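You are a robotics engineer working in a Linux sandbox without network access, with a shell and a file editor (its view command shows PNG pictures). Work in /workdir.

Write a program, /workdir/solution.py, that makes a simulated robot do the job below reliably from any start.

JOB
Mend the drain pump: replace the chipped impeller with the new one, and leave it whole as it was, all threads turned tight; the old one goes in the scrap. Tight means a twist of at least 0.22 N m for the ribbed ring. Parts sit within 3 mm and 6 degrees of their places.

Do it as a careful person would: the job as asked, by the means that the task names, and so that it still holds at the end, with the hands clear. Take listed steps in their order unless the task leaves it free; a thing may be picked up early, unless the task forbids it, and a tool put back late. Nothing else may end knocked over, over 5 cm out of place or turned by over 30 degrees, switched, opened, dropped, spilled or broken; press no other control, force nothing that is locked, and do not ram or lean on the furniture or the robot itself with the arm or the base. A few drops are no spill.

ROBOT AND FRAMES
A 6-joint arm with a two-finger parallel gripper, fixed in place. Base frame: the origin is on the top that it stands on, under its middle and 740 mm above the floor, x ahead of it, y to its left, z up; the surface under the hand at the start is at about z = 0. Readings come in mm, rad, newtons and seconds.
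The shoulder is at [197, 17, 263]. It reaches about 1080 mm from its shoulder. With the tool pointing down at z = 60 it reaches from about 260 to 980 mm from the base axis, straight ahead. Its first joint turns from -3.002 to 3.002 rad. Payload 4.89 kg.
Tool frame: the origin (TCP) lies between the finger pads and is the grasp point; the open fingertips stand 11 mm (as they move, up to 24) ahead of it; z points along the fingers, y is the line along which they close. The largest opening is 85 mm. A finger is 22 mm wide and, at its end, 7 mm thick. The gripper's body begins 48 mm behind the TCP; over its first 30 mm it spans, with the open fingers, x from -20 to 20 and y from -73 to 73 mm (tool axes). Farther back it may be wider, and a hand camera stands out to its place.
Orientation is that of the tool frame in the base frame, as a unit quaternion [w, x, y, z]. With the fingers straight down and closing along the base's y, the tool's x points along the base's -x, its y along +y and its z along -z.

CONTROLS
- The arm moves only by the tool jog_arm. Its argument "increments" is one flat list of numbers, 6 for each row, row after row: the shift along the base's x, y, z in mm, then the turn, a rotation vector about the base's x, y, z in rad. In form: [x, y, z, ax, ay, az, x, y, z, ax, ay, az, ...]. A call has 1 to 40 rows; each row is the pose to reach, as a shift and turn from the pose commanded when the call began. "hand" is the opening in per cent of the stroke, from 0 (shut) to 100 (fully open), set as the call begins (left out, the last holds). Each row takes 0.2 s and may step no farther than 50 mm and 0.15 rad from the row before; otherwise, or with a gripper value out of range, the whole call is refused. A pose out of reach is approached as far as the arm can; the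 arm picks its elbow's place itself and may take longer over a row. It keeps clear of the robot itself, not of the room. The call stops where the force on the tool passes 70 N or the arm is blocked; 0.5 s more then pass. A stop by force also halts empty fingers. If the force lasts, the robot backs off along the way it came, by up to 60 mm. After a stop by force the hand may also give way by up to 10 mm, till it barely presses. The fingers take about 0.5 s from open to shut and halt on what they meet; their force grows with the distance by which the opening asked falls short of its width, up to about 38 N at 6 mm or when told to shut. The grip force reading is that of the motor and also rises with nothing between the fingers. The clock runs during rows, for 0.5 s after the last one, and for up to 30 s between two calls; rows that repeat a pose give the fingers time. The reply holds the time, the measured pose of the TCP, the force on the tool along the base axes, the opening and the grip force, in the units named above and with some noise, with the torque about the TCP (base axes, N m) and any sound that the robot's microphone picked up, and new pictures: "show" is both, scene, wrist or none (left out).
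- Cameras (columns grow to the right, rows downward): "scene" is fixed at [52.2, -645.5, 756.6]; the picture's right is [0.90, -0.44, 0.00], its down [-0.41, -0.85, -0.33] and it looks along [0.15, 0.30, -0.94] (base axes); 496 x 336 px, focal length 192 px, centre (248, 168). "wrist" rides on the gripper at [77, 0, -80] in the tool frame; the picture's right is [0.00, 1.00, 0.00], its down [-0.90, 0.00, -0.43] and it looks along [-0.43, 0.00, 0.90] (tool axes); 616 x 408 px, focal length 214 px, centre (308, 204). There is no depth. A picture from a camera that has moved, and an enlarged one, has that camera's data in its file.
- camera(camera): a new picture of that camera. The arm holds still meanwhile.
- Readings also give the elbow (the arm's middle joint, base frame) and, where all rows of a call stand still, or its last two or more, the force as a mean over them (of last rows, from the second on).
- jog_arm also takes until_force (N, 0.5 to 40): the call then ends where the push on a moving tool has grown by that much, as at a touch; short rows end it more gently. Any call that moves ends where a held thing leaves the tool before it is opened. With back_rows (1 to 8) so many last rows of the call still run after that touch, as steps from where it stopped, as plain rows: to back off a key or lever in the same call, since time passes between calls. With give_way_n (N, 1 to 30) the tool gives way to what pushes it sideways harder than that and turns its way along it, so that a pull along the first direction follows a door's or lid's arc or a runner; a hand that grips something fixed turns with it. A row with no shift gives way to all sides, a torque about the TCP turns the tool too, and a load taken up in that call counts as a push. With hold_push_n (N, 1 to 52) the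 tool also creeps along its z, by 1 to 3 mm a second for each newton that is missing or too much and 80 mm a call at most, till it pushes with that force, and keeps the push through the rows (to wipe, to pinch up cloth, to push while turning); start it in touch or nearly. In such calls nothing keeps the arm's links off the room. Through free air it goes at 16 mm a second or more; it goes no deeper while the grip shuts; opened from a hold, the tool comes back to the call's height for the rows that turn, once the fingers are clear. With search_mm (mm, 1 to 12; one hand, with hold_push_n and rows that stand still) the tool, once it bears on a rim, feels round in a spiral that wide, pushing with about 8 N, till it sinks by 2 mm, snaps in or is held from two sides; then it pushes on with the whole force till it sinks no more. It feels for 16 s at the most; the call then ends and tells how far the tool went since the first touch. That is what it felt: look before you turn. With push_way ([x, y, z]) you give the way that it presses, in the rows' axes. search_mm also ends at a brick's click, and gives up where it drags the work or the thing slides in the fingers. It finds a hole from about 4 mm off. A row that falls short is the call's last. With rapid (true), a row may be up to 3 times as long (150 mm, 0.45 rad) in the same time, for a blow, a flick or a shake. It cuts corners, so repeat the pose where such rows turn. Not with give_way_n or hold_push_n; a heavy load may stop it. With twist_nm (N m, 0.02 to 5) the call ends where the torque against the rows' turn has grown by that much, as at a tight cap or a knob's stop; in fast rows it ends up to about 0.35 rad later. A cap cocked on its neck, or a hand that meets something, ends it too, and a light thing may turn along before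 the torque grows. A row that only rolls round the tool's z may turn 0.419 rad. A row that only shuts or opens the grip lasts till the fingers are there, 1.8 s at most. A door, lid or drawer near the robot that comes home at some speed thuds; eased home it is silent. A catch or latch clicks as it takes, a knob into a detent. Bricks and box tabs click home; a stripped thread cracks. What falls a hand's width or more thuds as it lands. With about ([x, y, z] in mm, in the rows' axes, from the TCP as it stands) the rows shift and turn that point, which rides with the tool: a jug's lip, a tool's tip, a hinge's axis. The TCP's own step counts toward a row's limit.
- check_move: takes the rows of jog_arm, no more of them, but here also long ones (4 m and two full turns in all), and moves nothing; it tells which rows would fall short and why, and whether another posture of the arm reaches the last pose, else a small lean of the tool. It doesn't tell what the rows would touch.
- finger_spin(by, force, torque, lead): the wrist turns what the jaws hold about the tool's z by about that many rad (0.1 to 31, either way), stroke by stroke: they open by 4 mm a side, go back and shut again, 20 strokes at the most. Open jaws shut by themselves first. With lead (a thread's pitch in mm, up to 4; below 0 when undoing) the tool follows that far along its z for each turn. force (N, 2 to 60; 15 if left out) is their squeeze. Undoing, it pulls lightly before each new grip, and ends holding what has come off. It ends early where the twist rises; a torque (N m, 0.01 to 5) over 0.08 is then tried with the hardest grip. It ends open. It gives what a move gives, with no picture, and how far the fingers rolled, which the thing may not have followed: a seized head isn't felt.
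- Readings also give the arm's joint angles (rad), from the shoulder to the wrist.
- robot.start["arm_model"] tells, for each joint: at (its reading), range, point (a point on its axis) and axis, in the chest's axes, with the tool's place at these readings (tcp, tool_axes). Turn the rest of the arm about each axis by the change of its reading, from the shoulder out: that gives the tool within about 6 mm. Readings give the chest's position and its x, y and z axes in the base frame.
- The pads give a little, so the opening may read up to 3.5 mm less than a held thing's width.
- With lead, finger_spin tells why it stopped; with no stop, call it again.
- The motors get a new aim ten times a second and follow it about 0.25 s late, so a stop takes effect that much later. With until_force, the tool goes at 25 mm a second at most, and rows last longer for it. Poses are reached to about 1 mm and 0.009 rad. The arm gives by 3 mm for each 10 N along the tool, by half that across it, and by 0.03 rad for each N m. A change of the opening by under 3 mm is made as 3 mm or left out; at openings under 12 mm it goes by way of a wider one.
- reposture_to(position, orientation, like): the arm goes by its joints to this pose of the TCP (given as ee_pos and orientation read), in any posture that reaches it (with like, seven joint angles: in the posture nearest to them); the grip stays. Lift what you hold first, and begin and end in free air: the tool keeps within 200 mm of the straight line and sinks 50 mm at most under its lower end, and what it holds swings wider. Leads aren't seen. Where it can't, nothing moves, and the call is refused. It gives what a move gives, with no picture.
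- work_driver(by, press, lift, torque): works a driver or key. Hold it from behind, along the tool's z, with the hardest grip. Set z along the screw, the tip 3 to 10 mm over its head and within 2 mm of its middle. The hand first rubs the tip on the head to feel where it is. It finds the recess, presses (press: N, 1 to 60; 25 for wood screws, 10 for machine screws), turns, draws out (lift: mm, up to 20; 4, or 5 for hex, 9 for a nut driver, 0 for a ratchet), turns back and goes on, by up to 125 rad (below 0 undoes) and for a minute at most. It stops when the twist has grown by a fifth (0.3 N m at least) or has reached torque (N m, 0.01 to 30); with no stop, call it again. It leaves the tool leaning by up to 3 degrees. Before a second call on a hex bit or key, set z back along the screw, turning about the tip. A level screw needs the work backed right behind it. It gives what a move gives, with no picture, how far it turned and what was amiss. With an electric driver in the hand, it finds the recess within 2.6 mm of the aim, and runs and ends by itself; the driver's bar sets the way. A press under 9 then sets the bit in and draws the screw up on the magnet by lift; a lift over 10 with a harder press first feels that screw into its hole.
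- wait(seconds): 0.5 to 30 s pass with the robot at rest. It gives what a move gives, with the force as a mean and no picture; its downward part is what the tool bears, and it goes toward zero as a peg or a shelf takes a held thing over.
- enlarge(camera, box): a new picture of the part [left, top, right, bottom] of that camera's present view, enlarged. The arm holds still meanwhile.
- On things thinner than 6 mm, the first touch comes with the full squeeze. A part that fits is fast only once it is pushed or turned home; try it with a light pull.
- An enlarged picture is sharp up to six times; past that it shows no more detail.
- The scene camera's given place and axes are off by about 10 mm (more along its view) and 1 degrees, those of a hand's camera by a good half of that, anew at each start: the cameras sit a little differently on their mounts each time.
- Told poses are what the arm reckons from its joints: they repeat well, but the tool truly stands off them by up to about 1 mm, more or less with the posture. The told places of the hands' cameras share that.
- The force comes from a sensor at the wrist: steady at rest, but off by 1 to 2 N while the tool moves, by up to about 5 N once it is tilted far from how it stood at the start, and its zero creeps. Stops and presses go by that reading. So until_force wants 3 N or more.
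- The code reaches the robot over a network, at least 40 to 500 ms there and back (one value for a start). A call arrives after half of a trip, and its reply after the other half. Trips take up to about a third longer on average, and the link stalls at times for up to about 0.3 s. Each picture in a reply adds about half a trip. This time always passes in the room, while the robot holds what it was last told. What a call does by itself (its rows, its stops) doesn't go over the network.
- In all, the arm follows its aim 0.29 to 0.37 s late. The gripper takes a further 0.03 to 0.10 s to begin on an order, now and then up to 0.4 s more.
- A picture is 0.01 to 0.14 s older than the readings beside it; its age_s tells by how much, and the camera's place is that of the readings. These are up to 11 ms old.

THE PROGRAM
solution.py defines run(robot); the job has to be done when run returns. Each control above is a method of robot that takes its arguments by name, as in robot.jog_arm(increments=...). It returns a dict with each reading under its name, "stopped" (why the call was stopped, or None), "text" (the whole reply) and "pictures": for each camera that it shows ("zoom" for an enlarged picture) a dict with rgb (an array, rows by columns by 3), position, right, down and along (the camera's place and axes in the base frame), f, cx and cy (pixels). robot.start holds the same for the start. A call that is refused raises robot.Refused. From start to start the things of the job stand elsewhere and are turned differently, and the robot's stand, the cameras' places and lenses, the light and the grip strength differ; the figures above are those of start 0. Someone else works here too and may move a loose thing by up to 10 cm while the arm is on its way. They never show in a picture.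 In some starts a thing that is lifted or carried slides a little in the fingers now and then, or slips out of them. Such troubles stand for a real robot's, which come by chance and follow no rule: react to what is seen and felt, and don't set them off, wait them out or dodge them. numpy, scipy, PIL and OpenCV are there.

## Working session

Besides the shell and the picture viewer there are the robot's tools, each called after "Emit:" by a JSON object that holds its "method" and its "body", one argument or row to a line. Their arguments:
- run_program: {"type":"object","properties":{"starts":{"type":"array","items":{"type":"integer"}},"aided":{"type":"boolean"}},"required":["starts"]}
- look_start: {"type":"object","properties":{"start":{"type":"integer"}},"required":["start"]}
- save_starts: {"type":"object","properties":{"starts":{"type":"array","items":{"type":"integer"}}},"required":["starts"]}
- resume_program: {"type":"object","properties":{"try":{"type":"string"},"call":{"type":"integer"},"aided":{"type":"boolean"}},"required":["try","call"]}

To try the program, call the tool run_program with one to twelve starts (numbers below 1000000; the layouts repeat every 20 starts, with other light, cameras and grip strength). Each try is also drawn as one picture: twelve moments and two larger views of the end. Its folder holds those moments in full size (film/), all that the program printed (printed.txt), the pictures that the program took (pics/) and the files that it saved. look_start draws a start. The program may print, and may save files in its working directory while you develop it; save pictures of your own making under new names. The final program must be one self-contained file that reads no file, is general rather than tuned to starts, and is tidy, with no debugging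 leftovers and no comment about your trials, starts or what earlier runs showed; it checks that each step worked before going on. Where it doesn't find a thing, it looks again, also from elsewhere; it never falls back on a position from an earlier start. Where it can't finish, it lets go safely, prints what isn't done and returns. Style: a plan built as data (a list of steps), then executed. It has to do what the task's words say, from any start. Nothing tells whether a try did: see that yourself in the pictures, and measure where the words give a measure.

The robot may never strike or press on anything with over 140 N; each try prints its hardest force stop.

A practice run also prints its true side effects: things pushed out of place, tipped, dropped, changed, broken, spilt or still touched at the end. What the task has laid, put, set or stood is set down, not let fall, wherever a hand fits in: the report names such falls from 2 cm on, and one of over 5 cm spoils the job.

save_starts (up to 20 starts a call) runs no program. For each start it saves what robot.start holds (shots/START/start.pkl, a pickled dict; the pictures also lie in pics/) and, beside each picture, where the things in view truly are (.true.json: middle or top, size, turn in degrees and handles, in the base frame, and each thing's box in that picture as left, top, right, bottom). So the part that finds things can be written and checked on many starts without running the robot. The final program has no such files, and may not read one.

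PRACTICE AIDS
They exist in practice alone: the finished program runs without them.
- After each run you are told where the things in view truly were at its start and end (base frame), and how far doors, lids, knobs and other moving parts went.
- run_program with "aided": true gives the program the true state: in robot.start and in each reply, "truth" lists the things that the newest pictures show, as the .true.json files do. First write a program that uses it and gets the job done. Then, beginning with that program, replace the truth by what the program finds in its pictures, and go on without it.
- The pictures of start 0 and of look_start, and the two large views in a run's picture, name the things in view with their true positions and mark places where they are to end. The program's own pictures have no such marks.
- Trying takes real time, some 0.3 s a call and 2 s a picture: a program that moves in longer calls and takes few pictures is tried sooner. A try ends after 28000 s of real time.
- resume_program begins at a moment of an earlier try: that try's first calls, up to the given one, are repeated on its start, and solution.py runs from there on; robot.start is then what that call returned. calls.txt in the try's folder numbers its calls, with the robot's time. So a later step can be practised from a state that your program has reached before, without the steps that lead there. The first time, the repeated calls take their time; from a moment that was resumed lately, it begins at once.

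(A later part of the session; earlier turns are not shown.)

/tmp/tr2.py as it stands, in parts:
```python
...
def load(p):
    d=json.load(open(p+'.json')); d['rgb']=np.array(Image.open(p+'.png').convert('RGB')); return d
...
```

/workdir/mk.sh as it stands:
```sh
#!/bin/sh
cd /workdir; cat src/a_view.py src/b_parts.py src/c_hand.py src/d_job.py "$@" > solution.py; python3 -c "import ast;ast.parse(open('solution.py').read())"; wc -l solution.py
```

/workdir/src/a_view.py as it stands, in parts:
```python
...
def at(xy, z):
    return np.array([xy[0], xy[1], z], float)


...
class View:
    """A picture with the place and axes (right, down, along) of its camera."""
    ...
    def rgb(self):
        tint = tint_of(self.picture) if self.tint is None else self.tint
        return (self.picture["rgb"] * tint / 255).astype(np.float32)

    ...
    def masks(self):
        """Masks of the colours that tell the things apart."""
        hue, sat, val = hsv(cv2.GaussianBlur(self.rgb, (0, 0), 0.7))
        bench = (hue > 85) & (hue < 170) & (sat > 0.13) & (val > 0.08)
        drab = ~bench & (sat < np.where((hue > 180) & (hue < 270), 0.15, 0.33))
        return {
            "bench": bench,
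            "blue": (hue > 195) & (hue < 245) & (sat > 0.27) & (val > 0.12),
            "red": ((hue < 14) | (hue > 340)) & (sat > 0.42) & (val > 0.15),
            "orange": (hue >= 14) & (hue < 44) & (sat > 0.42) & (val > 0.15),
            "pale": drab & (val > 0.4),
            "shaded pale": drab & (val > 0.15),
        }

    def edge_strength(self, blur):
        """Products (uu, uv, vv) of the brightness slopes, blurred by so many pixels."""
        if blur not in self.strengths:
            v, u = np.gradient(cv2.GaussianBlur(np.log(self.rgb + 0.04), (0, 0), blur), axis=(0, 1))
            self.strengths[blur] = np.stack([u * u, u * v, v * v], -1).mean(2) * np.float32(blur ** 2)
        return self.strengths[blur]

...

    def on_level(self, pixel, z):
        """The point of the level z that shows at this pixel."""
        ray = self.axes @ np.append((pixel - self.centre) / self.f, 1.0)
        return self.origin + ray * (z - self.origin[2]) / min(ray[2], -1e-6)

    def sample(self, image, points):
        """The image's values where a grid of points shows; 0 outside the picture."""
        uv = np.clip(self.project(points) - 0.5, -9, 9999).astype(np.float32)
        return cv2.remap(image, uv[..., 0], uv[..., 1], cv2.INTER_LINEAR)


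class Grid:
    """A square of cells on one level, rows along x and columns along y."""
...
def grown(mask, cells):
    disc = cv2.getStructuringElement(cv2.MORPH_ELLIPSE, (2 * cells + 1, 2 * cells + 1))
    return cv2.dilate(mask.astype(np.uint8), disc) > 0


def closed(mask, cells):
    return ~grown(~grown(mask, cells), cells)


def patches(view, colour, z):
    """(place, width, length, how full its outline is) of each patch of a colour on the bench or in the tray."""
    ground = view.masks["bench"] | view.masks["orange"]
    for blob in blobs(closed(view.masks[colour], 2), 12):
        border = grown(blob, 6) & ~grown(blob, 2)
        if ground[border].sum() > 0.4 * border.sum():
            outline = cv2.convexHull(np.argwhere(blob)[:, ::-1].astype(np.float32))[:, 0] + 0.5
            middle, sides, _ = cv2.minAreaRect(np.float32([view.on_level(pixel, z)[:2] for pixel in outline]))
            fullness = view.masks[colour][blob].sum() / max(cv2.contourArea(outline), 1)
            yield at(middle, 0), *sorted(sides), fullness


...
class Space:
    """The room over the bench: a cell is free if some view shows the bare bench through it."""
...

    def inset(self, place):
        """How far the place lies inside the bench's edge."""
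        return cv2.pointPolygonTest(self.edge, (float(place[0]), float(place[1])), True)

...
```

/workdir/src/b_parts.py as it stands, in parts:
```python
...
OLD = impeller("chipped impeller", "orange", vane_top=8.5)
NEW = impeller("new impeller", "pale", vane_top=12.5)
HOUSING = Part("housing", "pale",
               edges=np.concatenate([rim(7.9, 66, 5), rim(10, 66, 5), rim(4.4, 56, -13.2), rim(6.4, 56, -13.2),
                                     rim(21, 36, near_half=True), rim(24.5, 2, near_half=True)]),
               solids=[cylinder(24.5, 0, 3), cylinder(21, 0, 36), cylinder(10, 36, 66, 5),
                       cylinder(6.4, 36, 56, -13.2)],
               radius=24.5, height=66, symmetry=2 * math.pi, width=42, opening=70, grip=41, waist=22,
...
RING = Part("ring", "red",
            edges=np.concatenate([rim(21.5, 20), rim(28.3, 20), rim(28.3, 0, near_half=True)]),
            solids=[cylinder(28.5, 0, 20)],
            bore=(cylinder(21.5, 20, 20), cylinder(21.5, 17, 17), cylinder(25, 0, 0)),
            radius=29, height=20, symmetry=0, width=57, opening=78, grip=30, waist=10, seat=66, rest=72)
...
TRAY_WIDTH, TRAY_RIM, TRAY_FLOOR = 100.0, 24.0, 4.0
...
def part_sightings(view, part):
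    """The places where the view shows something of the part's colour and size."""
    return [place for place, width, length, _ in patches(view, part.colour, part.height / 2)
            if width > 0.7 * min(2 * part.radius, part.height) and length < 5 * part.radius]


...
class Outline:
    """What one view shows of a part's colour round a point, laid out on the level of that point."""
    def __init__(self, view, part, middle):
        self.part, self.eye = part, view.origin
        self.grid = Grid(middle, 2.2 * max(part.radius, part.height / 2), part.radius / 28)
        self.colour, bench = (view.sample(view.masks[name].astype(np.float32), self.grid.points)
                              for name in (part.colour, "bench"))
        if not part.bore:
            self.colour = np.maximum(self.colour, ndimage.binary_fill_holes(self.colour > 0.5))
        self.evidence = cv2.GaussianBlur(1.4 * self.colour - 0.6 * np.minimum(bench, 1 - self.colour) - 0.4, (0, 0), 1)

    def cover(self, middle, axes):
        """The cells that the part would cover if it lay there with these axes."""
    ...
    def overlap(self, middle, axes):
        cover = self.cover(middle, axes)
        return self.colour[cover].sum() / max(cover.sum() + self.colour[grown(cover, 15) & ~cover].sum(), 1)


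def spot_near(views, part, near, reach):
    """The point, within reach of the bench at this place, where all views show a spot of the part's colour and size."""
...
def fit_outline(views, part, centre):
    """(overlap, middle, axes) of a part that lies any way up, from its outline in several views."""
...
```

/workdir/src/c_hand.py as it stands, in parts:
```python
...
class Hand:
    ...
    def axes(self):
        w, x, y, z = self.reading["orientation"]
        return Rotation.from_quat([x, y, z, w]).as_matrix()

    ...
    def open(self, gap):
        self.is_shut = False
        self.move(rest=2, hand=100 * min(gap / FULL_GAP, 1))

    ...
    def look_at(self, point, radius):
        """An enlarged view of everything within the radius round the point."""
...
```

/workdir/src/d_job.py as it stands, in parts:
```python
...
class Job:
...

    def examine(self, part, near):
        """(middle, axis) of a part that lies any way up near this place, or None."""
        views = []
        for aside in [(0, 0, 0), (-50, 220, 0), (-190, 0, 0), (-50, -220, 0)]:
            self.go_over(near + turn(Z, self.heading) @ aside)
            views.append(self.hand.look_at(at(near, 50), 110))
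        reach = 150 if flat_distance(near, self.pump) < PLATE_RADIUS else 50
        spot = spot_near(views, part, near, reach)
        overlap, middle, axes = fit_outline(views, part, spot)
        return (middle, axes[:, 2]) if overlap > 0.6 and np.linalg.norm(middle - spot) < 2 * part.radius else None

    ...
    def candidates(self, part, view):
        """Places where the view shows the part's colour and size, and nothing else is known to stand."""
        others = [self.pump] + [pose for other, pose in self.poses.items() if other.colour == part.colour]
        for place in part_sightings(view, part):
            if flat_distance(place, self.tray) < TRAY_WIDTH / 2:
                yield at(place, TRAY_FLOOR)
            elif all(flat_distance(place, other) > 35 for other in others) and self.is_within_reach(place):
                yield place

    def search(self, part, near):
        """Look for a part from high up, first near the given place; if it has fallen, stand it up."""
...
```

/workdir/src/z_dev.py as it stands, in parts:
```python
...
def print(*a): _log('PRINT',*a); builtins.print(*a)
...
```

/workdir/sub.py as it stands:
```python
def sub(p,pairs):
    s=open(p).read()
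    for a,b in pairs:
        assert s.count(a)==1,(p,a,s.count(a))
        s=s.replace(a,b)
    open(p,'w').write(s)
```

Emit:
{"method": "run_program", "body": {
  "starts": [2006,2008,2004,2010,2011,2012]
}}

```text
start 2006: the program ran to its end; ended at 553 s after 289 calls; force stops 0; side effects: none; picture: runs/048_start2006/film.png
truly, at the start (base frame, mm): new impeller middle [365.0, -739.0, 12.0], turned 166.0 degrees; pump housing middle [305.0, -600.0, 111.0], turned -90.0 degrees; ribbed ring middle [305.0, -600.0, 76.0], turned -90.0 degrees; scrap top [284.0, -884.0, 4.0], turned -90.0 degrees; drain pump leaflet middle [576.0, -493.0, 133.0], turned -79.0 degrees
truly, at the end (base frame, mm): pump housing middle [305.0, -600.0, 111.0], turned -89.0 degrees; ribbed ring middle [305.0, -600.0, 76.0], turned -153.0 degrees; chipped impeller middle [285.0, -884.0, 16.0], turned -179.0 degrees; scrap top [284.0, -884.0, 4.0], turned -90.0 degrees; drain pump leaflet middle [576.0, -493.0, 133.0], turned -79.0 degrees; scrap tray middle [284.0, -884.0, 13.0], turned -90.0 degrees
twist 27.2 [(124.9, [0.4, -1.1, -8.3], 0.05), (131.5, [0.7, -0.7, -8.6], 0.02), (141.0, [0.4, 0.0, 0.3], -0.02)]
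Setback: the new impeller has been moved
The pump is mended.

start 2008: the program ran to its end; ended at 875 s after 419 calls; force stops 0; side effects: none; picture: runs/048_start2008/film.png
truly, at the start (base frame, mm): new impeller middle [238.0, -632.0, 12.0], turned -29.0 degrees; pump housing middle [305.0, -500.0, 111.0], turned -90.0 degrees; ribbed ring middle [305.0, -500.0, 76.0], turned -90.0 degrees; scrap top [311.0, -762.0, 4.0], turned -98.0 degrees; drain pump leaflet middle [575.0, -602.0, 133.0], turned -110.0 degrees
truly, at the end (base frame, mm): new impeller middle [305.0, -500.0, 96.0], turned 1.0 degrees; pump housing middle [538.0, -378.0, 21.0], turned -17.0 degrees; ribbed ring middle [395.0, -349.0, 10.0], turned -148.0 degrees; chipped impeller middle [311.0, -761.0, 16.0], turned -150.0 degrees; scrap top [311.0, -762.0, 4.0], turned -98.0 degrees; scrap tray middle [311.0, -762.0, 13.0], turned -98.0 degrees; drain pump leaflet middle [575.0, -602.0, 133.0], turned -110.0 degrees
twist 39.8 [(125.5, [0.2, -0.3, -5.5], 0.01), (132.6, [0.0, -0.3, -5.0], 0.0), (141.3, [-0.1, 0.2, 0.5], 0.0)]
Setback: stopped in row 6: the held thing left the tool; the commanded pose is now the measured one
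Setback: stopped in row 9: the held thing left the tool; the commanded pose is now the measured one
Setback: stopped in row 7: the held thing left the tool; the commanded pose is now the measured one
Could not put the housing back: the housing is not to be seen within safe reach
Not done: put the housing back; put the ring back; turn the ring tight; take the hand away

start 2004: the program ran to its end; ended at 523 s after 276 calls; force stops 0; side effects: none; picture: runs/048_start2004/film.png
truly, at the start (base frame, mm): new impeller middle [215.0, -543.0, 12.0], turned 112.0 degrees; pump housing middle [305.0, -450.0, 111.0], turned -90.0 degrees; ribbed ring middle [305.0, -450.0, 76.0], turned -90.0 degrees; scrap top [355.0, -724.0, 4.0], turned 14.0 degrees
truly, at the end (base frame, mm): pump housing middle [305.0, -450.0, 111.0], turned -91.0 degrees; ribbed ring middle [305.0, -450.0, 76.0], turned -149.0 degrees; chipped impeller middle [355.0, -725.0, 16.0], turned -91.0 degrees; scrap top [355.0, -724.0, 4.0], turned 14.0 degrees; drain pump leaflet middle [551.0, -381.0, 133.0], turned -72.0 degrees; scrap tray middle [355.0, -724.0, 13.0], turned 14.0 degrees
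twist 36.7 [(125.2, [0.1, -0.3, -6.5], 0.02), (131.9, [-0.3, -0.3, -5.7], 0.03), (140.6, [-0.5, 0.1, -0.2], -0.02)]
The pump is mended.

start 2010: the program ran to its end; ended at 557 s after 274 calls; force stops 0; side effects: none; picture: runs/048_start2010/film.png
truly, at the start (base frame, mm): new impeller middle [157.0, -589.0, 12.0], turned -3.0 degrees; pump housing middle [305.0, -450.0, 111.0], turned -90.0 degrees; ribbed ring middle [305.0, -450.0, 76.0], turned -90.0 degrees; scrap top [236.0, -790.0, 4.0], turned -83.0 degrees; drain pump leaflet middle [564.0, -441.0, 133.0], turned -80.0 degrees
truly, at the end (base frame, mm): pump housing middle [305.0, -450.0, 111.0], turned -90.0 degrees; ribbed ring middle [305.0, -450.0, 76.0], turned -150.0 degrees; chipped impeller middle [236.0, -790.0, 16.0], turned 171.0 degrees; scrap top [236.0, -790.0, 4.0], turned -83.0 degrees; drain pump leaflet middle [564.0, -441.0, 133.0], turned -80.0 degrees
twist 32.5 [(125.7, [-0.4, 0.0, -6.5], 0.08), (133.1, [-0.1, -0.1, -5.7], 0.07), (141.7, [-0.2, 0.3, -0.4], 0.02)]
The pump is mended.

start 2011: the program ran to its end; ended at 582 s after 270 calls; force stops 0; side effects: none; picture: runs/048_start2011/film.png
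truly, at the start (base frame, mm): new impeller middle [426.0, -552.0, 12.0], turned 150.0 degrees; pump housing middle [305.0, -500.0, 111.0], turned -90.0 degrees; ribbed ring middle [305.0, -500.0, 76.0], turned -90.0 degrees; scrap top [362.0, -854.0, 4.0], turned -68.0 degrees
truly, at the end (base frame, mm): pump housing middle [305.0, -499.0, 111.0], turned -90.0 degrees; ribbed ring middle [305.0, -500.0, 76.0], turned -152.0 degrees; chipped impeller middle [362.0, -854.0, 16.0], turned -136.0 degrees; scrap top [362.0, -854.0, 4.0], turned -68.0 degrees; drain pump leaflet middle [594.0, -531.0, 133.0], turned -85.0 degrees
twist 28.4 [(126.5, [0.3, -1.2, -5.8], -0.01), (134.1, [0.3, -0.5, -5.4], 0.0), (141.8, [0.0, -0.4, -0.3], -0.02)]
The pump is mended.

start 2012: the program ran to its end; ended at 593 s after 255 calls; force stops 0; side effects: none; picture: runs/048_start2012/film.png
truly, at the start (base frame, mm): new impeller middle [205.0, -536.0, 12.0], turned -145.0 degrees; pump housing middle [305.0, -550.0, 111.0], turned -90.0 degrees; ribbed ring middle [305.0, -550.0, 76.0], turned -90.0 degrees; scrap top [261.0, -769.0, 4.0], turned -26.0 degrees
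truly, at the end (base frame, mm): pump housing middle [305.0, -550.0, 111.0], turned -91.0 degrees; ribbed ring middle [305.0, -550.0, 76.0], turned -154.0 degrees; chipped impeller middle [261.0, -769.0, 16.0], turned -119.0 degrees; scrap top [261.0, -769.0, 4.0], turned -26.0 degrees; scrap tray middle [261.0, -769.0, 13.0], turned -26.0 degrees; drain pump leaflet middle [660.0, -578.0, 133.0], turned -89.0 degrees
twist 32.4 [(126.6, [-0.7, 0.4, -9.1], 0.05), (132.8, [-1.6, 0.6, -9.6], 0.03), (142.5, [-1.2, 0.4, -0.9], -0.01)]
The pump is mended.
```

```bash
cd /workdir && grep -n "PRINT\|=====" runs/048_start2008/dev.txt | cut -c1-130; awk '/===== fit \(housing/{p=1} p' runs/048_start2008/dev.txt | cut -c1-175 | head -70
```

```text
1:   0 ===== find_pump ()
3:  33 ===== survey ()
12: 102 ===== put_aside (ring)
24: 204 ===== put_aside (housing)
33: 245 ===== scrap (chipped impeller)
37: 287  PRINT twist 39.8 [(125.5, [0.2, -0.3, -5.5], 0.01), (132.6, [0.0, -0.3, -5.0], 0.0), (141.3, [-0.1, 0.2, 0.5], 0.0)]
44: 315 ===== check_shaft ()
45: 315 ===== fit (new impeller)
63: 408 ===== fit (housing)
73: 454 PRINT Setback: stopped in row 6: the held thing left the tool; the commanded pose is now the measured one
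85: 538 PRINT Setback: stopped in row 9: the held thing left the tool; the commanded pose is now the measured one
116: 722 PRINT Setback: stopped in row 7: the held thing left the tool; the commanded pose is now the measured one
137: 874 PRINT Could not put the housing back: the housing is not to be seen within safe reach
139: 874 PRINT Not done: put the housing back; put the ring back; turn the ring tight; take the hand away
 408 ===== fit (housing)
 416    match 12 housing score 0.05 colour 0.00 [115.89, -529.72, 0.0, -1.27] NONE
 422     match 13 housing score 0.78 colour 1.00 [169.91, -613.07, 0.0, 1.65] 
 430     match 14 housing score 0.80 colour 1.00 [169.81, -613.51, 0.0, 1.65] 
 430  search (housing,[124.42, -529.49, 0.0, 1.67])  -> [169.91, -613.07, 0.0, 1.65]
 434    match 15 housing score 0.80 colour 1.00 [169.78, -613.51, 0.0, 1.65] 
 434 locate (housing)  -> [169.78, -613.51, 0.0, 1.65]
 445     match 16 housing score 0.62 colour 1.00 [169.78, -613.72, 0.0, 1.65] 
 448  grasp (housing)  -> None | tcp [170.0, -612.8, 40.3] yaw 0.08 gap 42.0 Fz 0.7 Tz 0.0
 450 take (housing)  -> 1.57 | tcp [170.0, -612.7, 70.8] yaw 0.08 gap 42.0 Fz -0.4 Tz -0.01
 454 PRINT Setback: stopped in row 6: the held thing left the tool; the commanded pose is now the measured one
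 458 let_go ()  -> None
 463     match 17 housing score 0.26 colour 0.49 [303.61, -500.23, 84.21, 0.09] NONE
 481      outline 0 housing overlap 0.39 [304.01, -495.75, 69.74] tilt 18 towards -84
 481   examine (housing,[304.68, -499.58, 0.0])  -> None
 492     match 18 housing score 0.24 colour 0.76 [56.79, -558.68, 0.0, -0.01] NONE
 509      outline 1 housing overlap 0.97 [61.58, -574.01, 20.2] tilt 97 towards -50
 509   examine (housing,[65.91, -569.79, 0.0])  -> ([61.58, -574.01, 20.2],[0.64, -0.76, -0.13])
 516    roomiest ([58.26, -570.06, 31.55],-4.01,-0.52) room 76
 538   stand_up (housing,[61.58, -574.01, 20.2],[0.64, -0.76, -0.13]) RAISES Setback('stopped in row 9: the held thing left the tool; the commanded pose is now the measured on
 538  search (housing,[286.5, -515.1, 164.8]) RAISES Setback('stopped in row 9: the held thing left the tool; the commanded pose is now the measured one')
 538 locate (housing) RAISES Setback('stopped in row 9: the held thing left the tool; the commanded pose is now the measured one')
 538 PRINT Setback: stopped in row 9: the held thing left the tool; the commanded pose is now the measured one
 541 let_go ()  -> None
 551     match 19 housing score 0.17 colour 0.90 [24.36, -425.01, 0.0, -2.27] NONE
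 565      outline 2 housing overlap 0.96 [14.37, -424.19, 21.53] tilt 94 towards -162
 565   examine (housing,[15.32, -426.56, 0.0])  -> ([14.37, -424.19, 21.53],[-0.95, -0.3, -0.07])
 571    roomiest ([29.45, -419.35, 32.76],0.31,0.44) room 72
 588    free_spot (housing) (200) -> [94.68, -619.58, 0.0]
 588     roomiest ([94.68, -619.58, 41.0],-1.57,0.87) room 75
 606    set_down ([94.68, -619.58, 0.0],0.00,0.87,<function Job.stand_up.<locals>.awkwardness at 0x7f4a0bbb3ec0>)  -> None | tcp [94.6, -619.5, 99.5] yaw -1.57 gap 70.3 Fz 2.8
 606   stand_up (housing,[14.37, -424.19, 21.53],[-0.95, -0.3, -0.07])  -> [94.53, -609.85, 0.0, -1.57] | tcp [94.6, -619.5, 99.5] yaw -1.57 gap 70.3 Fz 2.8 Tz 0.09
 606  search (housing,[58.4, -569.8, 110.0])  -> [94.53, -609.85, 0.0, -1.57]
 614    match 20 housing score 0.20 colour 0.83 [87.35, -599.66, 0.0, -3.98] NONE
 620     match 21 housing score 0.25 colour 0.73 [84.17, -574.64, 0.0, 1.43] NONE
 620     match 22 housing score 0.32 colour 0.70 [326.73, -484.5, 0.0, -0.21] NONE
 638      outline 3 housing overlap 0.95 [94.13, -585.51, 20.29] tilt 114 towards 104
 638   examine (housing,[97.86, -588.7, 0.0])  -> ([94.13, -585.51, 20.29],[-0.23, 0.88, -0.41])
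 645    roomiest ([95.19, -589.65, 34.79],-1.32,-0.52) room 39
 663    free_spot (housing) (200) -> [94.68, -619.58, 0.0]
 663     roomiest ([94.68, -619.58, 41.0],-1.57,0.87) room 75
 679    set_down ([94.68, -619.58, 0.0],0.00,0.87,<function Job.stand_up.<locals>.awkwardness at 0x7f4a0995fba0>)  -> None | tcp [94.9, -619.1, 100.3] yaw -1.57 gap 70.3 Fz 2.
 679   stand_up (housing,[94.13, -585.51, 20.29],[-0.23, 0.88, -0.41])  -> [94.74, -609.49, 0.0, -1.57] | tcp [94.9, -619.1, 100.3] yaw -1.57 gap 70.3 Fz 2.2 Tz 0.1
 679  search (housing,[94.53, -609.85, 0.0, -1.57])  -> [94.74, -609.49, 0.0, -1.57]
 687    match 23 housing score 0.12 colour 0.40 [90.51, -619.72, 0.0, -4.48] NONE
 693     match 24 housing score 0.76 colour 1.00 [93.85, -646.99, 0.0, -2.5] 
 701     match 25 housing score 0.73 colour 1.00 [93.97, -647.9, 0.0, -2.49] 
 701  search (housing,[94.74, -609.49, 0.0, -1.57])  -> [93.85, -646.99, 0.0, -2.5]
 705    match 26 housing score 0.73 colour 1.00 [93.97, -647.93, 0.0, -2.5] 
 705 locate (housing)  -> [93.97, -647.93, 0.0, -2.5]
 713     match 27 housing score 0.51 colour 1.00 [93.41, -648.01, 0.0, -2.61] 
 716  grasp (housing)  -> None | tcp [94.0, -647.9, 40.9] yaw 0.12 gap 41.7 Fz 1.0 Tz 0.01
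 718 take (housing)  -> -2.62 | tcp [94.1, -647.7, 70.9] yaw 0.12 gap 41.7 Fz -0.3 Tz -0.02
 722 PRINT Setback: stopped in row 7: the held thing left the tool; the commanded pose is now the measured one
 725 let_go ()  -> None
 742      outline 4 housing overlap 0.37 [304.23, -495.34, 69.48] tilt 19 towards -89
 742   examine (housing,[304.68, -499.58, 0.0])  -> None
 767     match 28 housing score 0.34 colour 0.59 [335.51, -473.95, 0.0, 1.89] NONE
 784      outline 5 housing overlap 0.37 [303.41, -495.89, 70.42] tilt 20 towards -84
 784   examine (housing,[347.88, -464.1, 0.0])  -> None
 789     match 29 housing score 0.22 colour 0.88 [544.67, -375.88, 0.0, -1.66] NONE
 805      outline 6 housing overlap 0.53 [560.8, -395.01, 57.14] tilt 91 towards 138
 805   examine (housing,[535.66, -377.63, 0.0])  -> None
 817     match 30 housing score 0.29 colour 0.49 [337.9, -432.85, 0.0, 0.79] NONE
 817     match 31 housing score 0.24 colour 0.87 [541.15, -379.49, 0.0, -2.47] NONE
 817     match 32 housing score 0.17 colour 0.61 [533.3, -803.52, 0.0, -2.83] NONE
 838      outline 7 housing overlap 0.69 [497.37, -766.45, 148.84] tilt 86 towards 140
 838   examine (housing,[530.44, -816.53, 0.0])  -> None
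 848     match 33 housing score 0.38 colour 0.84 [315.79, -525.28, 0.0, -0.42] 
 858     match 34 housing score 0.21 colour 0.76 [305.45, -514.84, 0.0, -2.27] NONE
```

View /workdir/runs/048_start2008/film.png

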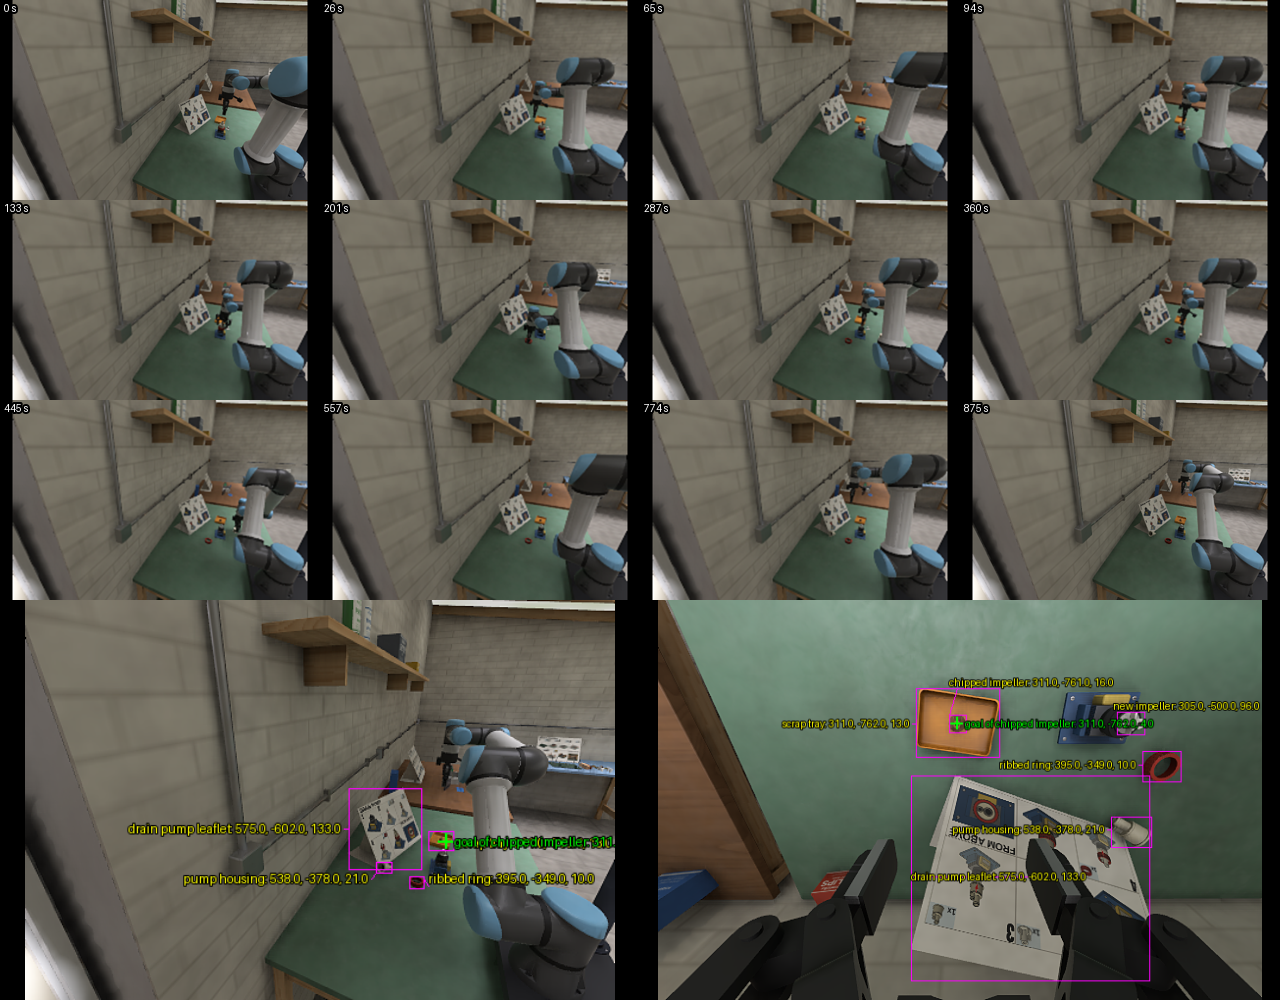

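```bash
cd /workdir && cat olshow.py; cat > /tmp/hid.py <<'E'
import sys,pickle,numpy as np,time
from PIL import Image
ns={}
exec(open('/workdir/src/a_view.py').read()+open('/workdir/src/b_parts.py').read(),ns); globals().update(ns)
L=pickle.load(open(sys.argv[1]+'/log.pkl','rb')); sp=Space.__new__(Space); sp.corner,d=L['space']; sp.distances=d.astype(float)
def clutter(view,margin):
    h,w=view.picture['rgb'].shape[:2]
    u,v=np.meshgrid(np.arange(2,w,4),np.arange(2,h,4))
    rays=np.dstack([(np.dstack([u,v])-view.centre)/view.f,np.ones(u.shape)])@view.axes.T
    levels=np.arange(5,sp.TOP,8.0)
    pts=view.origin+rays[:,:,None]*((levels-view.origin[2])/np.minimum(rays[...,2:],-1e-6))[...,None]
    room=sp.room(pts.reshape(-1,3)).reshape(pts.shape[:-1]).min(2)
    return cv2.resize(np.float32(room),(w,h))<margin
rows=[]
for i in map(int,sys.argv[2:]):
    vs,name,near,r=L['outlines'][i]; row=[]
    for p,me,t in vs:
        v=View(p,me,t); t0=time.time(); c=clutter(v,0); print(time.time()-t0)
        im=(np.clip(v.rgb,0,1)*255).astype(np.uint8); im[c,0]=255; row.append(cv2.resize(im,None,fx=0.6,fy=0.6))
    rows.append(np.hstack(row))
Image.fromarray(np.vstack(rows)).save('/tmp/s.png')
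E
python3 /tmp/hid.py runs/048_start2008 6 7 5 | head -2
```

```text
import sys,pickle
from ol import *
ims=[];lab=[]
for d in sys.argv[1:]:
    d,_,sel=d.partition(':')
    for i,(vs,name,near,(s,m,a)) in enumerate(pickle.load(open(d+'/log.pkl','rb'))['outlines']):
        if sel and str(i) not in sel.split(','): continue
        part={p.name:p for p in (OLD,NEW,RING,HOUSING)}[name]
        ims+=draw([View(*v) for v in vs],part,m,a); lab+=['%s %d %.2f'%(d[-3:],i,s),'tilt %.0f'%np.degrees(np.arccos(a[2,2])),'z %.0f'%m[2],'']
showlog.sheet(ims,lab,8,'/tmp/s.png',w=190)
0.055848121643066406
0.040247440338134766
```

View /tmp/s.png

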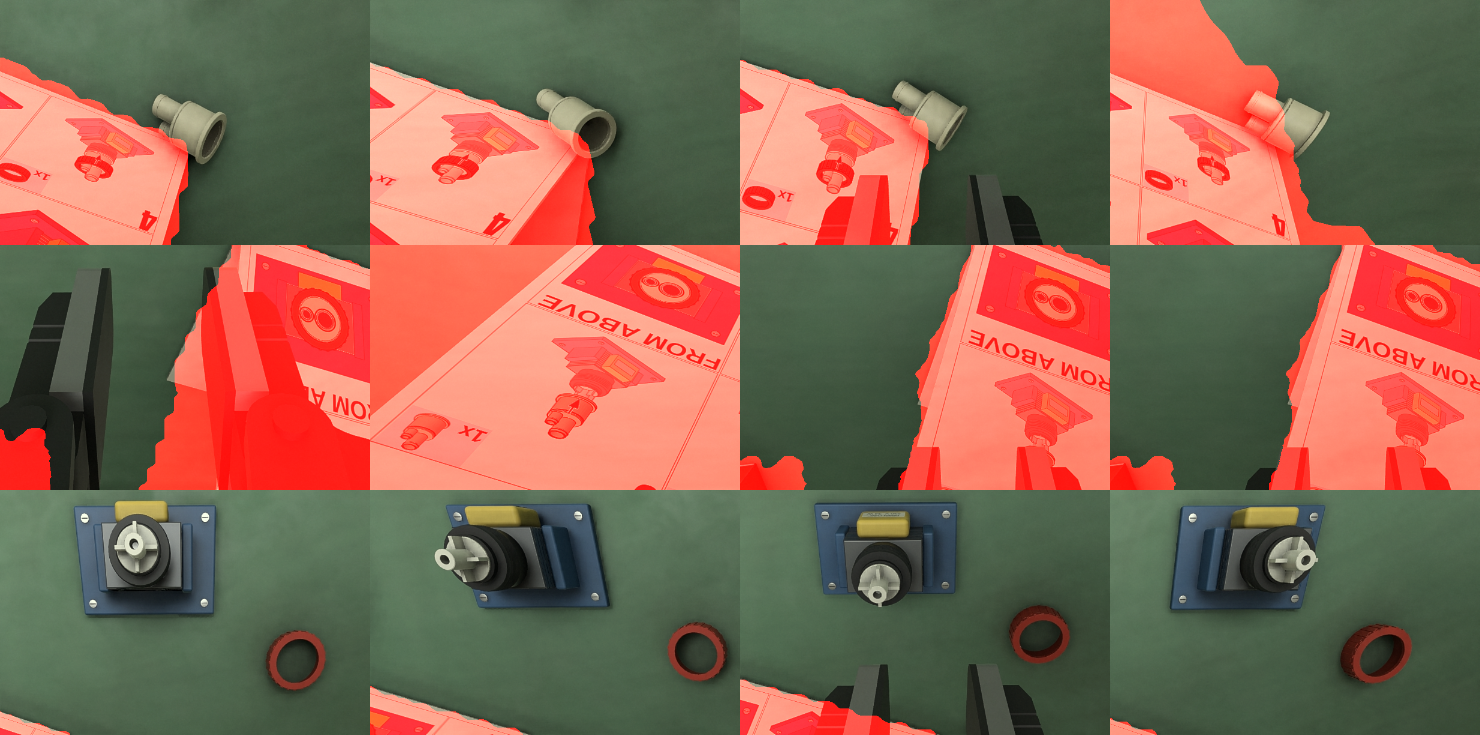

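```bash
cd /workdir && cp -r src bak/src_v5 && python3 - <<'E'
from sub import sub
sub('src/a_view.py',[
('''            "shaded pale": drab & (val > 0.15),
        }
''','''            "shaded pale": drab & (val > 0.15),
            "doubtful": np.zeros_like(bench),
        }

    def doubt(self, colour, pixels):
        """Let the colour count neither for nor against a part at these pixels."""
        self.masks["doubtful"] = self.masks[colour] & pixels
        self.masks[colour] &= ~pixels
'''),
('''        """The point of the level z that shows at this pixel."""
        ray = self.axes @ np.append((pixel - self.centre) / self.f, 1.0)
        return self.origin + ray * (z - self.origin[2]) / min(ray[2], -1e-6)
''','''        """The points of the level z that show at these pixels."""
        rays = (pixels - self.centre) / self.f @ self.axes[:, :2].T + self.axes[:, 2]
        return self.origin + rays * (z - self.origin[2]) / np.minimum(rays[..., 2:], -1e-6)
'''),
("def on_level(self, pixel, z):","def on_level(self, pixels, z):"),
("np.float32([view.on_level(pixel, z)[:2] for pixel in outline])","np.float32(view.on_level(outline, z)[:, :2])"),
('''    def inset(self, place):''','''    def clutter(self, view, spared):
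        """The pixels whose rays meet cells that are taken, save those within (place, radius)."""
        size = view.rgb.shape[1::-1]
        pixels = np.mgrid[2:size[0]:4, 2:size[1]:4].T
        points = np.stack([view.on_level(pixels, z) for z in np.arange(self.CELL / 2, self.TOP, self.CELL)])
        room = self.room(points.reshape(-1, 3)).reshape(points.shape[:-1])
        room[np.linalg.norm(points[..., :2] - spared[0][:2], axis=-1) < spared[1]] = self.CELL
        return cv2.resize(np.float32(room.min(0)), size) < 2

    def inset(self, place):'''),
])
sub('src/b_parts.py',[
('''        self.colour, bench = (view.sample(view.masks[name].astype(np.float32), self.grid.points)
                              for name in (part.colour, "bench"))
''','''        self.colour, self.doubt, bench = (view.sample(view.masks[name].astype(np.float32), self.grid.points)
                                          for name in (part.colour, "doubtful", "bench"))
'''),
('''        self.evidence = cv2.GaussianBlur(1.4 * self.colour - 0.6 * np.minimum(bench, 1 - self.colour) - 0.4, (0, 0), 1)
''','''        other = np.maximum(1 - self.colour - self.doubt, 0)
        self.evidence = cv2.GaussianBlur(self.colour - 0.4 * other - 0.6 * np.minimum(bench, other), (0, 0), 1)
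'''),
('''        return self.colour[cover].sum() / max(cover.sum() + self.colour[grown(cover, 15) & ~cover].sum(), 1)
''','''        agreed = (self.colour + self.doubt / 2)[cover].sum()
        return agreed / max(cover.sum() + self.colour[grown(cover, 15) & ~cover].sum(), 1)
'''),
])
sub('src/d_job.py',[
('''            views.append(self.hand.look_at(at(near, 50), 110))
''','''            views.append(self.uncluttered(self.hand.look_at(at(near, 50), 110), part))
'''),
('''    def examine(self, part, near):''','''    def uncluttered(self, view, part):
        """Keep the pale leaflet and the orange tray from being taken for a part of their colour."""
        if self.space is not None and part is not RING:
            view.doubt(part.colour, self.space.clutter(view, (self.tray, 0 if part is OLD else TRAY_WIDTH)))
        return view

    def examine(self, part, near):'''),
("for place in part_sightings(view, part):","for place in part_sightings(self.uncluttered(view, part), part):"),
])
E
cat > /tmp/reg.py <<'E'
import sys,pickle,numpy as np,glob,re,os
os.environ['OMP_NUM_THREADS']='1'
from multiprocessing import Pool
exec(open('/workdir/src/a_view.py').read()+open('/workdir/src/b_parts.py').read(),globals())
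cv2.setNumThreads(1)
T=pickle.load(open('/tmp/T.pkl','rb'))
def one(f):
    L=pickle.load(open(f,'rb')); out=[]
    if L.get('space') is None: return out
    sp=Space.__new__(Space); sp.corner,d=L['space']; sp.distances=d.astype(float)
    tray=np.array(T[int(re.search(r'start(\d+)',f).group(1))%20]['scrap']['top'])
    for i,(vs,name,near,r) in enumerate(L['outlines']):
        part={p.name:p for p in (OLD,NEW,RING,HOUSING)}[name]
        if part is RING or len(vs)!=4: continue
        views=[View(*v) for v in vs]
        for v in views: v.doubt(part.colour,sp.clutter(v,(tray,0 if part is OLD else 100)))
        pts=Grid(near,70,2).points
        dd=max(v.sample(v.masks['doubtful'].astype(np.float32),pts).mean() for v in views)
        if dd<0.02: continue
        c=views[0].on_level(np.array(views[0].rgb.shape[1::-1])/2,50)
        spot=spot_near(views,part,at(c,0),50) if near[2]<52 else near
        n=fit_outline(views,part,spot)
        out.append('%s %d %s doubt %.2f old %.2f %s tilt %.0f | new %.2f %s tilt %.0f d %.0f'%(f[5:18],i,name[:7],dd,r[0],np.round(r[1]),np.degrees(np.arccos(r[2][2,2])),n[0],np.round(n[1]),np.degrees(np.arccos(n[2][2,2])),np.linalg.norm(n[1]-spot)))
    return out
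if __name__=='__main__':
    with Pool(os.cpu_count()) as P:
        for o in P.imap(one,sorted(glob.glob('runs/03[3-8]*/log.pkl')+glob.glob('runs/04*/log.pkl'))):
            for l in o: print(l,flush=True)
E
time python3 /tmp/reg.py 2>&1 | tail -70
```

```text
040_start123/ 0 housing doubt 0.06 old 0.97 [ 339. -575.   21.] tilt 104 | new 0.97 [ 339. -575.   22.] tilt 104 d 11
040_start128/ 2 chipped doubt 0.20 old 0.86 [ 398. -786.   11.] tilt 110 | new 0.85 [ 398. -786.   10.] tilt 109 d 3
040_start128/ 3 chipped doubt 0.05 old 0.00 [ 312. -637.   78.] tilt 137 | new 0.00 [ 331. -686.   91.] tilt 166 d 147
040_start128/ 4 chipped doubt 0.26 old 0.86 [ 246. -733.   11.] tilt 108 | new 0.88 [ 245. -734.   11.] tilt 108 d 7
040_start134/ 2 housing doubt 0.12 old 0.00 [ 554. -380.   81.] tilt 92 | new 0.00 [ 511. -306.   36.] tilt 72 d 84
041_start135/ 1 chipped doubt 0.43 old 0.52 [ 144. -815.   62.] tilt 17 | new 0.50 [ 149. -833.    6.] tilt 138 d 6
041_start139/ 4 chipped doubt 0.15 old 0.89 [ 257. -696.   10.] tilt 109 | new 0.89 [ 257. -696.   11.] tilt 110 d 5
042_start161/ 0 chipped doubt 0.15 old 0.00 [ 301. -499.  262.] tilt 18 | new 0.00 [ 402. -742.  -51.] tilt 34 d 259
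043_start165/ 0 housing doubt 0.05 old 0.96 [ 255. -399.  110.] tilt 1 | new 0.96 [ 255. -399.  110.] tilt 1 d 14
048_start2008 6 housing doubt 0.24 old 0.53 [ 561. -395.   57.] tilt 91 | new 0.62 [ 537. -378.   21.] tilt 113 d 26
048_start2008 7 housing doubt 0.64 old 0.69 [ 497. -766.  149.] tilt 86 | new 0.00 [ 585. -718.   29.] tilt 165 d 122
real	0m26.704s
user	0m44.070s
sys	0m2.350s
```

```bash
cd /workdir && cat > /tmp/one.py <<'E'
import pickle
from PIL import Image
exec(open('/workdir/src/a_view.py').read()+open('/workdir/src/b_parts.py').read(),globals())
L=pickle.load(open('runs/048_start2008/log.pkl','rb')); sp=Space.__new__(Space); sp.corner,d=L['space']; sp.distances=d.astype(float)
vs,name,near,r=L['outlines'][6]; views=[View(*v) for v in vs]; part=HOUSING
for v in views: v.doubt('pale',sp.clutter(v,(np.array([311,-762,0.]),100)))
spot=spot_near(views,part,at([536,-378],0),50); s,m,a=fit_outline(views,part,spot); print(spot,s,m,a[:,2])
ims=[]
for v in views:
    o=Outline(v,part,spot); c=o.cover(m,a); print(o.overlap(m,a))
    im=np.dstack([o.colour*200,o.doubt*160+o.colour*200,c*255]).astype(np.uint8); ims.append(cv2.resize(im,None,fx=1.5,fy=1.5))
Image.fromarray(np.hstack(ims)).save('/tmp/s.png')
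E
python3 /tmp/one.py
```

```text
[ 532.        -370.          45.0862069] 0.6170565450702563 [ 536.99721249 -378.198851     21.47216396] [-0.41139593 -0.82353505 -0.39056805]
0.6704006136729445
0.48228651041447695
0.8033865280391679
0.5637124764675681
```

View /tmp/s.png

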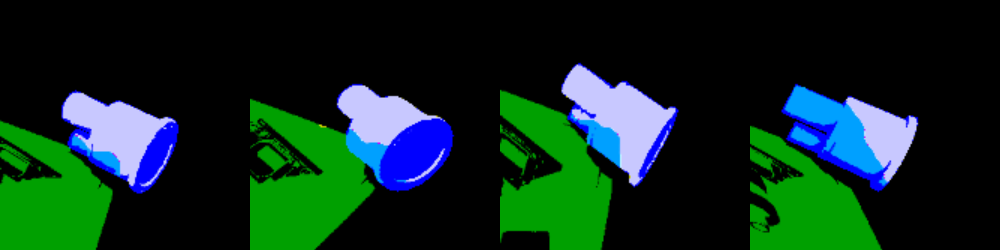

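```bash
cd /workdir && python3 - <<'E'
from sub import sub
sub('src/b_parts.py',[("self.colour = np.maximum(self.colour, ndimage.binary_fill_holes(self.colour > 0.5))",
'''hollows = ndimage.binary_fill_holes(closed(self.colour + self.doubt > 0.5, 5)) & (bench + self.doubt < 0.5)
            self.colour = np.maximum(self.colour, hollows)''')])
E
python3 /tmp/one.py; sed -i 's/if dd<0.02: continue/if dd<0.02 and i%3: continue/' /tmp/reg.py; python3 /tmp/reg.py 2>&1 | awk '{print}' | cut -c1-150 | tail -60
```

```text
[ 532.        -370.          45.0862069] 0.67505263427152 [ 537.42133261 -378.86404131   22.33647342] [-0.39142579 -0.81551626 -0.42628521]
0.7122301079876661
0.48447534604766407
0.8362194599690838
0.6378751605553737
040_start123/ 0 housing doubt 0.06 old 0.97 [ 339. -575.   21.] tilt 104 | new 0.97 [ 339. -575.   22.] tilt 104 d 11
040_start128/ 2 chipped doubt 0.20 old 0.86 [ 398. -786.   11.] tilt 110 | new 0.85 [ 398. -786.   11.] tilt 110 d 3
040_start128/ 3 chipped doubt 0.05 old 0.00 [ 312. -637.   78.] tilt 137 | new 0.00 [ 331. -686.   91.] tilt 166 d 147
040_start128/ 4 chipped doubt 0.26 old 0.86 [ 246. -733.   11.] tilt 108 | new 0.88 [ 246. -734.   11.] tilt 109 d 7
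040_start131/ 0 housing doubt 0.00 old 0.97 [ 383. -244.   22.] tilt 96 | new 0.97 [ 383. -244.   22.] tilt 96 d 9
040_start134/ 0 housing doubt 0.00 old 0.42 [ 254. -455.   71.] tilt 22 | new 0.42 [ 254. -455.   70.] tilt 29 d 17
040_start134/ 2 housing doubt 0.12 old 0.00 [ 554. -380.   81.] tilt 92 | new 0.00 [ 511. -306.   36.] tilt 72 d 84
040_start135/ 0 chipped doubt 0.00 old 0.00 [ 153. -579.  147.] tilt 101 | new 0.00 [ 135. -583.  164.] tilt 44 d 76
040_start138/ 0 housing doubt 0.00 old 0.95 [  95. -993.   21.] tilt 100 | new 0.97 [  95. -993.   20.] tilt 98 d 22
041_start134/ 0 housing doubt 0.00 old 0.42 [ 253. -455.   70.] tilt 20 | new 0.42 [ 250. -462.   55.] tilt 149 d 34
041_start135/ 0 chipped doubt 0.00 old 0.00 [ 238. -657.  -16.] tilt 157 | new 0.00 [ 285. -623.  -60.] tilt 164 d 168
041_start135/ 1 chipped doubt 0.43 old 0.52 [ 144. -815.   62.] tilt 17 | new 0.50 [ 154. -832.    3.] tilt 76 d 6
041_start135/ 3 housing doubt 0.00 old 0.94 [  68. -657.   22.] tilt 95 | new 0.95 [  69. -657.   22.] tilt 96 d 8
041_start139/ 3 housing doubt 0.00 old 0.00 [ 238. -190. -592.] tilt 74 | new 0.00 [ 377.  -43. -936.] tilt 64 d 1065
041_start139/ 4 chipped doubt 0.15 old 0.89 [ 257. -696.   10.] tilt 109 | new 0.89 [ 257. -696.   10.] tilt 110 d 5
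041_start139/ 6 new imp doubt 0.00 old 0.90 [ 207. -810.   11.] tilt 109 | new 0.90 [ 207. -810.   11.] tilt 109 d 5
041_start139/ 9 new imp doubt 0.00 old 0.93 [ -76. -689.   11.] tilt 106 | new 0.92 [ -76. -689.   11.] tilt 107 d 2
041_start139/ 12 housing doubt 0.00 old 0.91 [ 226. -165.   21.] tilt 99 | new 0.94 [ 226. -165.   21.] tilt 98 d 15
041_start139/ 15 housing doubt 0.00 old 0.85 [ 227. -165.   21.] tilt 98 | new 0.89 [ 226. -165.   21.] tilt 98 d 16
041_start160/ 0 housing doubt 0.00 old 0.40 [ 255. -597.   69.] tilt 16 | new 0.40 [ 250. -593.   53.] tilt 151 d 35
041_start160/ 3 housing doubt 0.00 old 0.42 [ 256. -596.   71.] tilt 18 | new 0.45 [ 250. -592.   60.] tilt 142 d 33
041_start161/ 0 housing doubt 0.00 old 0.93 [ 381. -579.   24.] tilt 107 | new 0.92 [ 381. -579.   24.] tilt 108 d 13
041_start162/ 0 housing doubt 0.00 old 0.98 [ 384. -801.   20.] tilt 108 | new 0.98 [ 384. -801.   20.] tilt 107 d 9
041_start162/ 3 housing doubt 0.00 old 0.97 [ -27. -848.   20.] tilt 103 | new 0.98 [ -27. -848.   20.] tilt 103 d 8
042_start161/ 0 chipped doubt 0.15 old 0.00 [ 301. -499.  262.] tilt 18 | new 0.00 [ 362. -543. -176.] tilt 44 d 331
042_start162/ 0 housing doubt 0.00 old 0.00 [  786.  -263. -1119.] tilt 133 | new 0.95 [ 387. -670.   35.] tilt 2 d 70
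043_start163/ 0 new imp doubt 0.00 old 0.16 [ 245. -526.   35.] tilt 83 | new 0.28 [ 242. -500.   -5.] tilt 88 d 10
043_start164/ 0 housing doubt 0.00 old 0.92 [ 237. -452.   22.] tilt 97 | new 0.91 [ 237. -452.   22.] tilt 97 d 11
043_start165/ 0 housing doubt 0.05 old 0.96 [ 255. -399.  110.] tilt 1 | new 0.96 [ 255. -399.  111.] tilt 0 d 15
048_start2008 0 housing doubt 0.00 old 0.39 [ 304. -496.   70.] tilt 18 | new 0.39 [ 298. -492.   54.] tilt 152 d 34
048_start2008 3 housing doubt 0.00 old 0.95 [  94. -586.   20.] tilt 114 | new 0.97 [  94. -585.   20.] tilt 114 d 12
048_start2008 6 housing doubt 0.24 old 0.53 [ 561. -395.   57.] tilt 91 | new 0.68 [ 537. -379.   22.] tilt 115 d 25
048_start2008 7 housing doubt 0.64 old 0.69 [ 497. -766.  149.] tilt 86 | new 0.28 [ 557. -771. -129.] tilt 74 d 189
```

```bash
cd /workdir && ./mk.sh src/y_drop.py src/z_dev.py; awk 'length>120{print FILENAME": "FNR": "length}' src/[a-d]_*.py
```

```text
1451 solution.py
```

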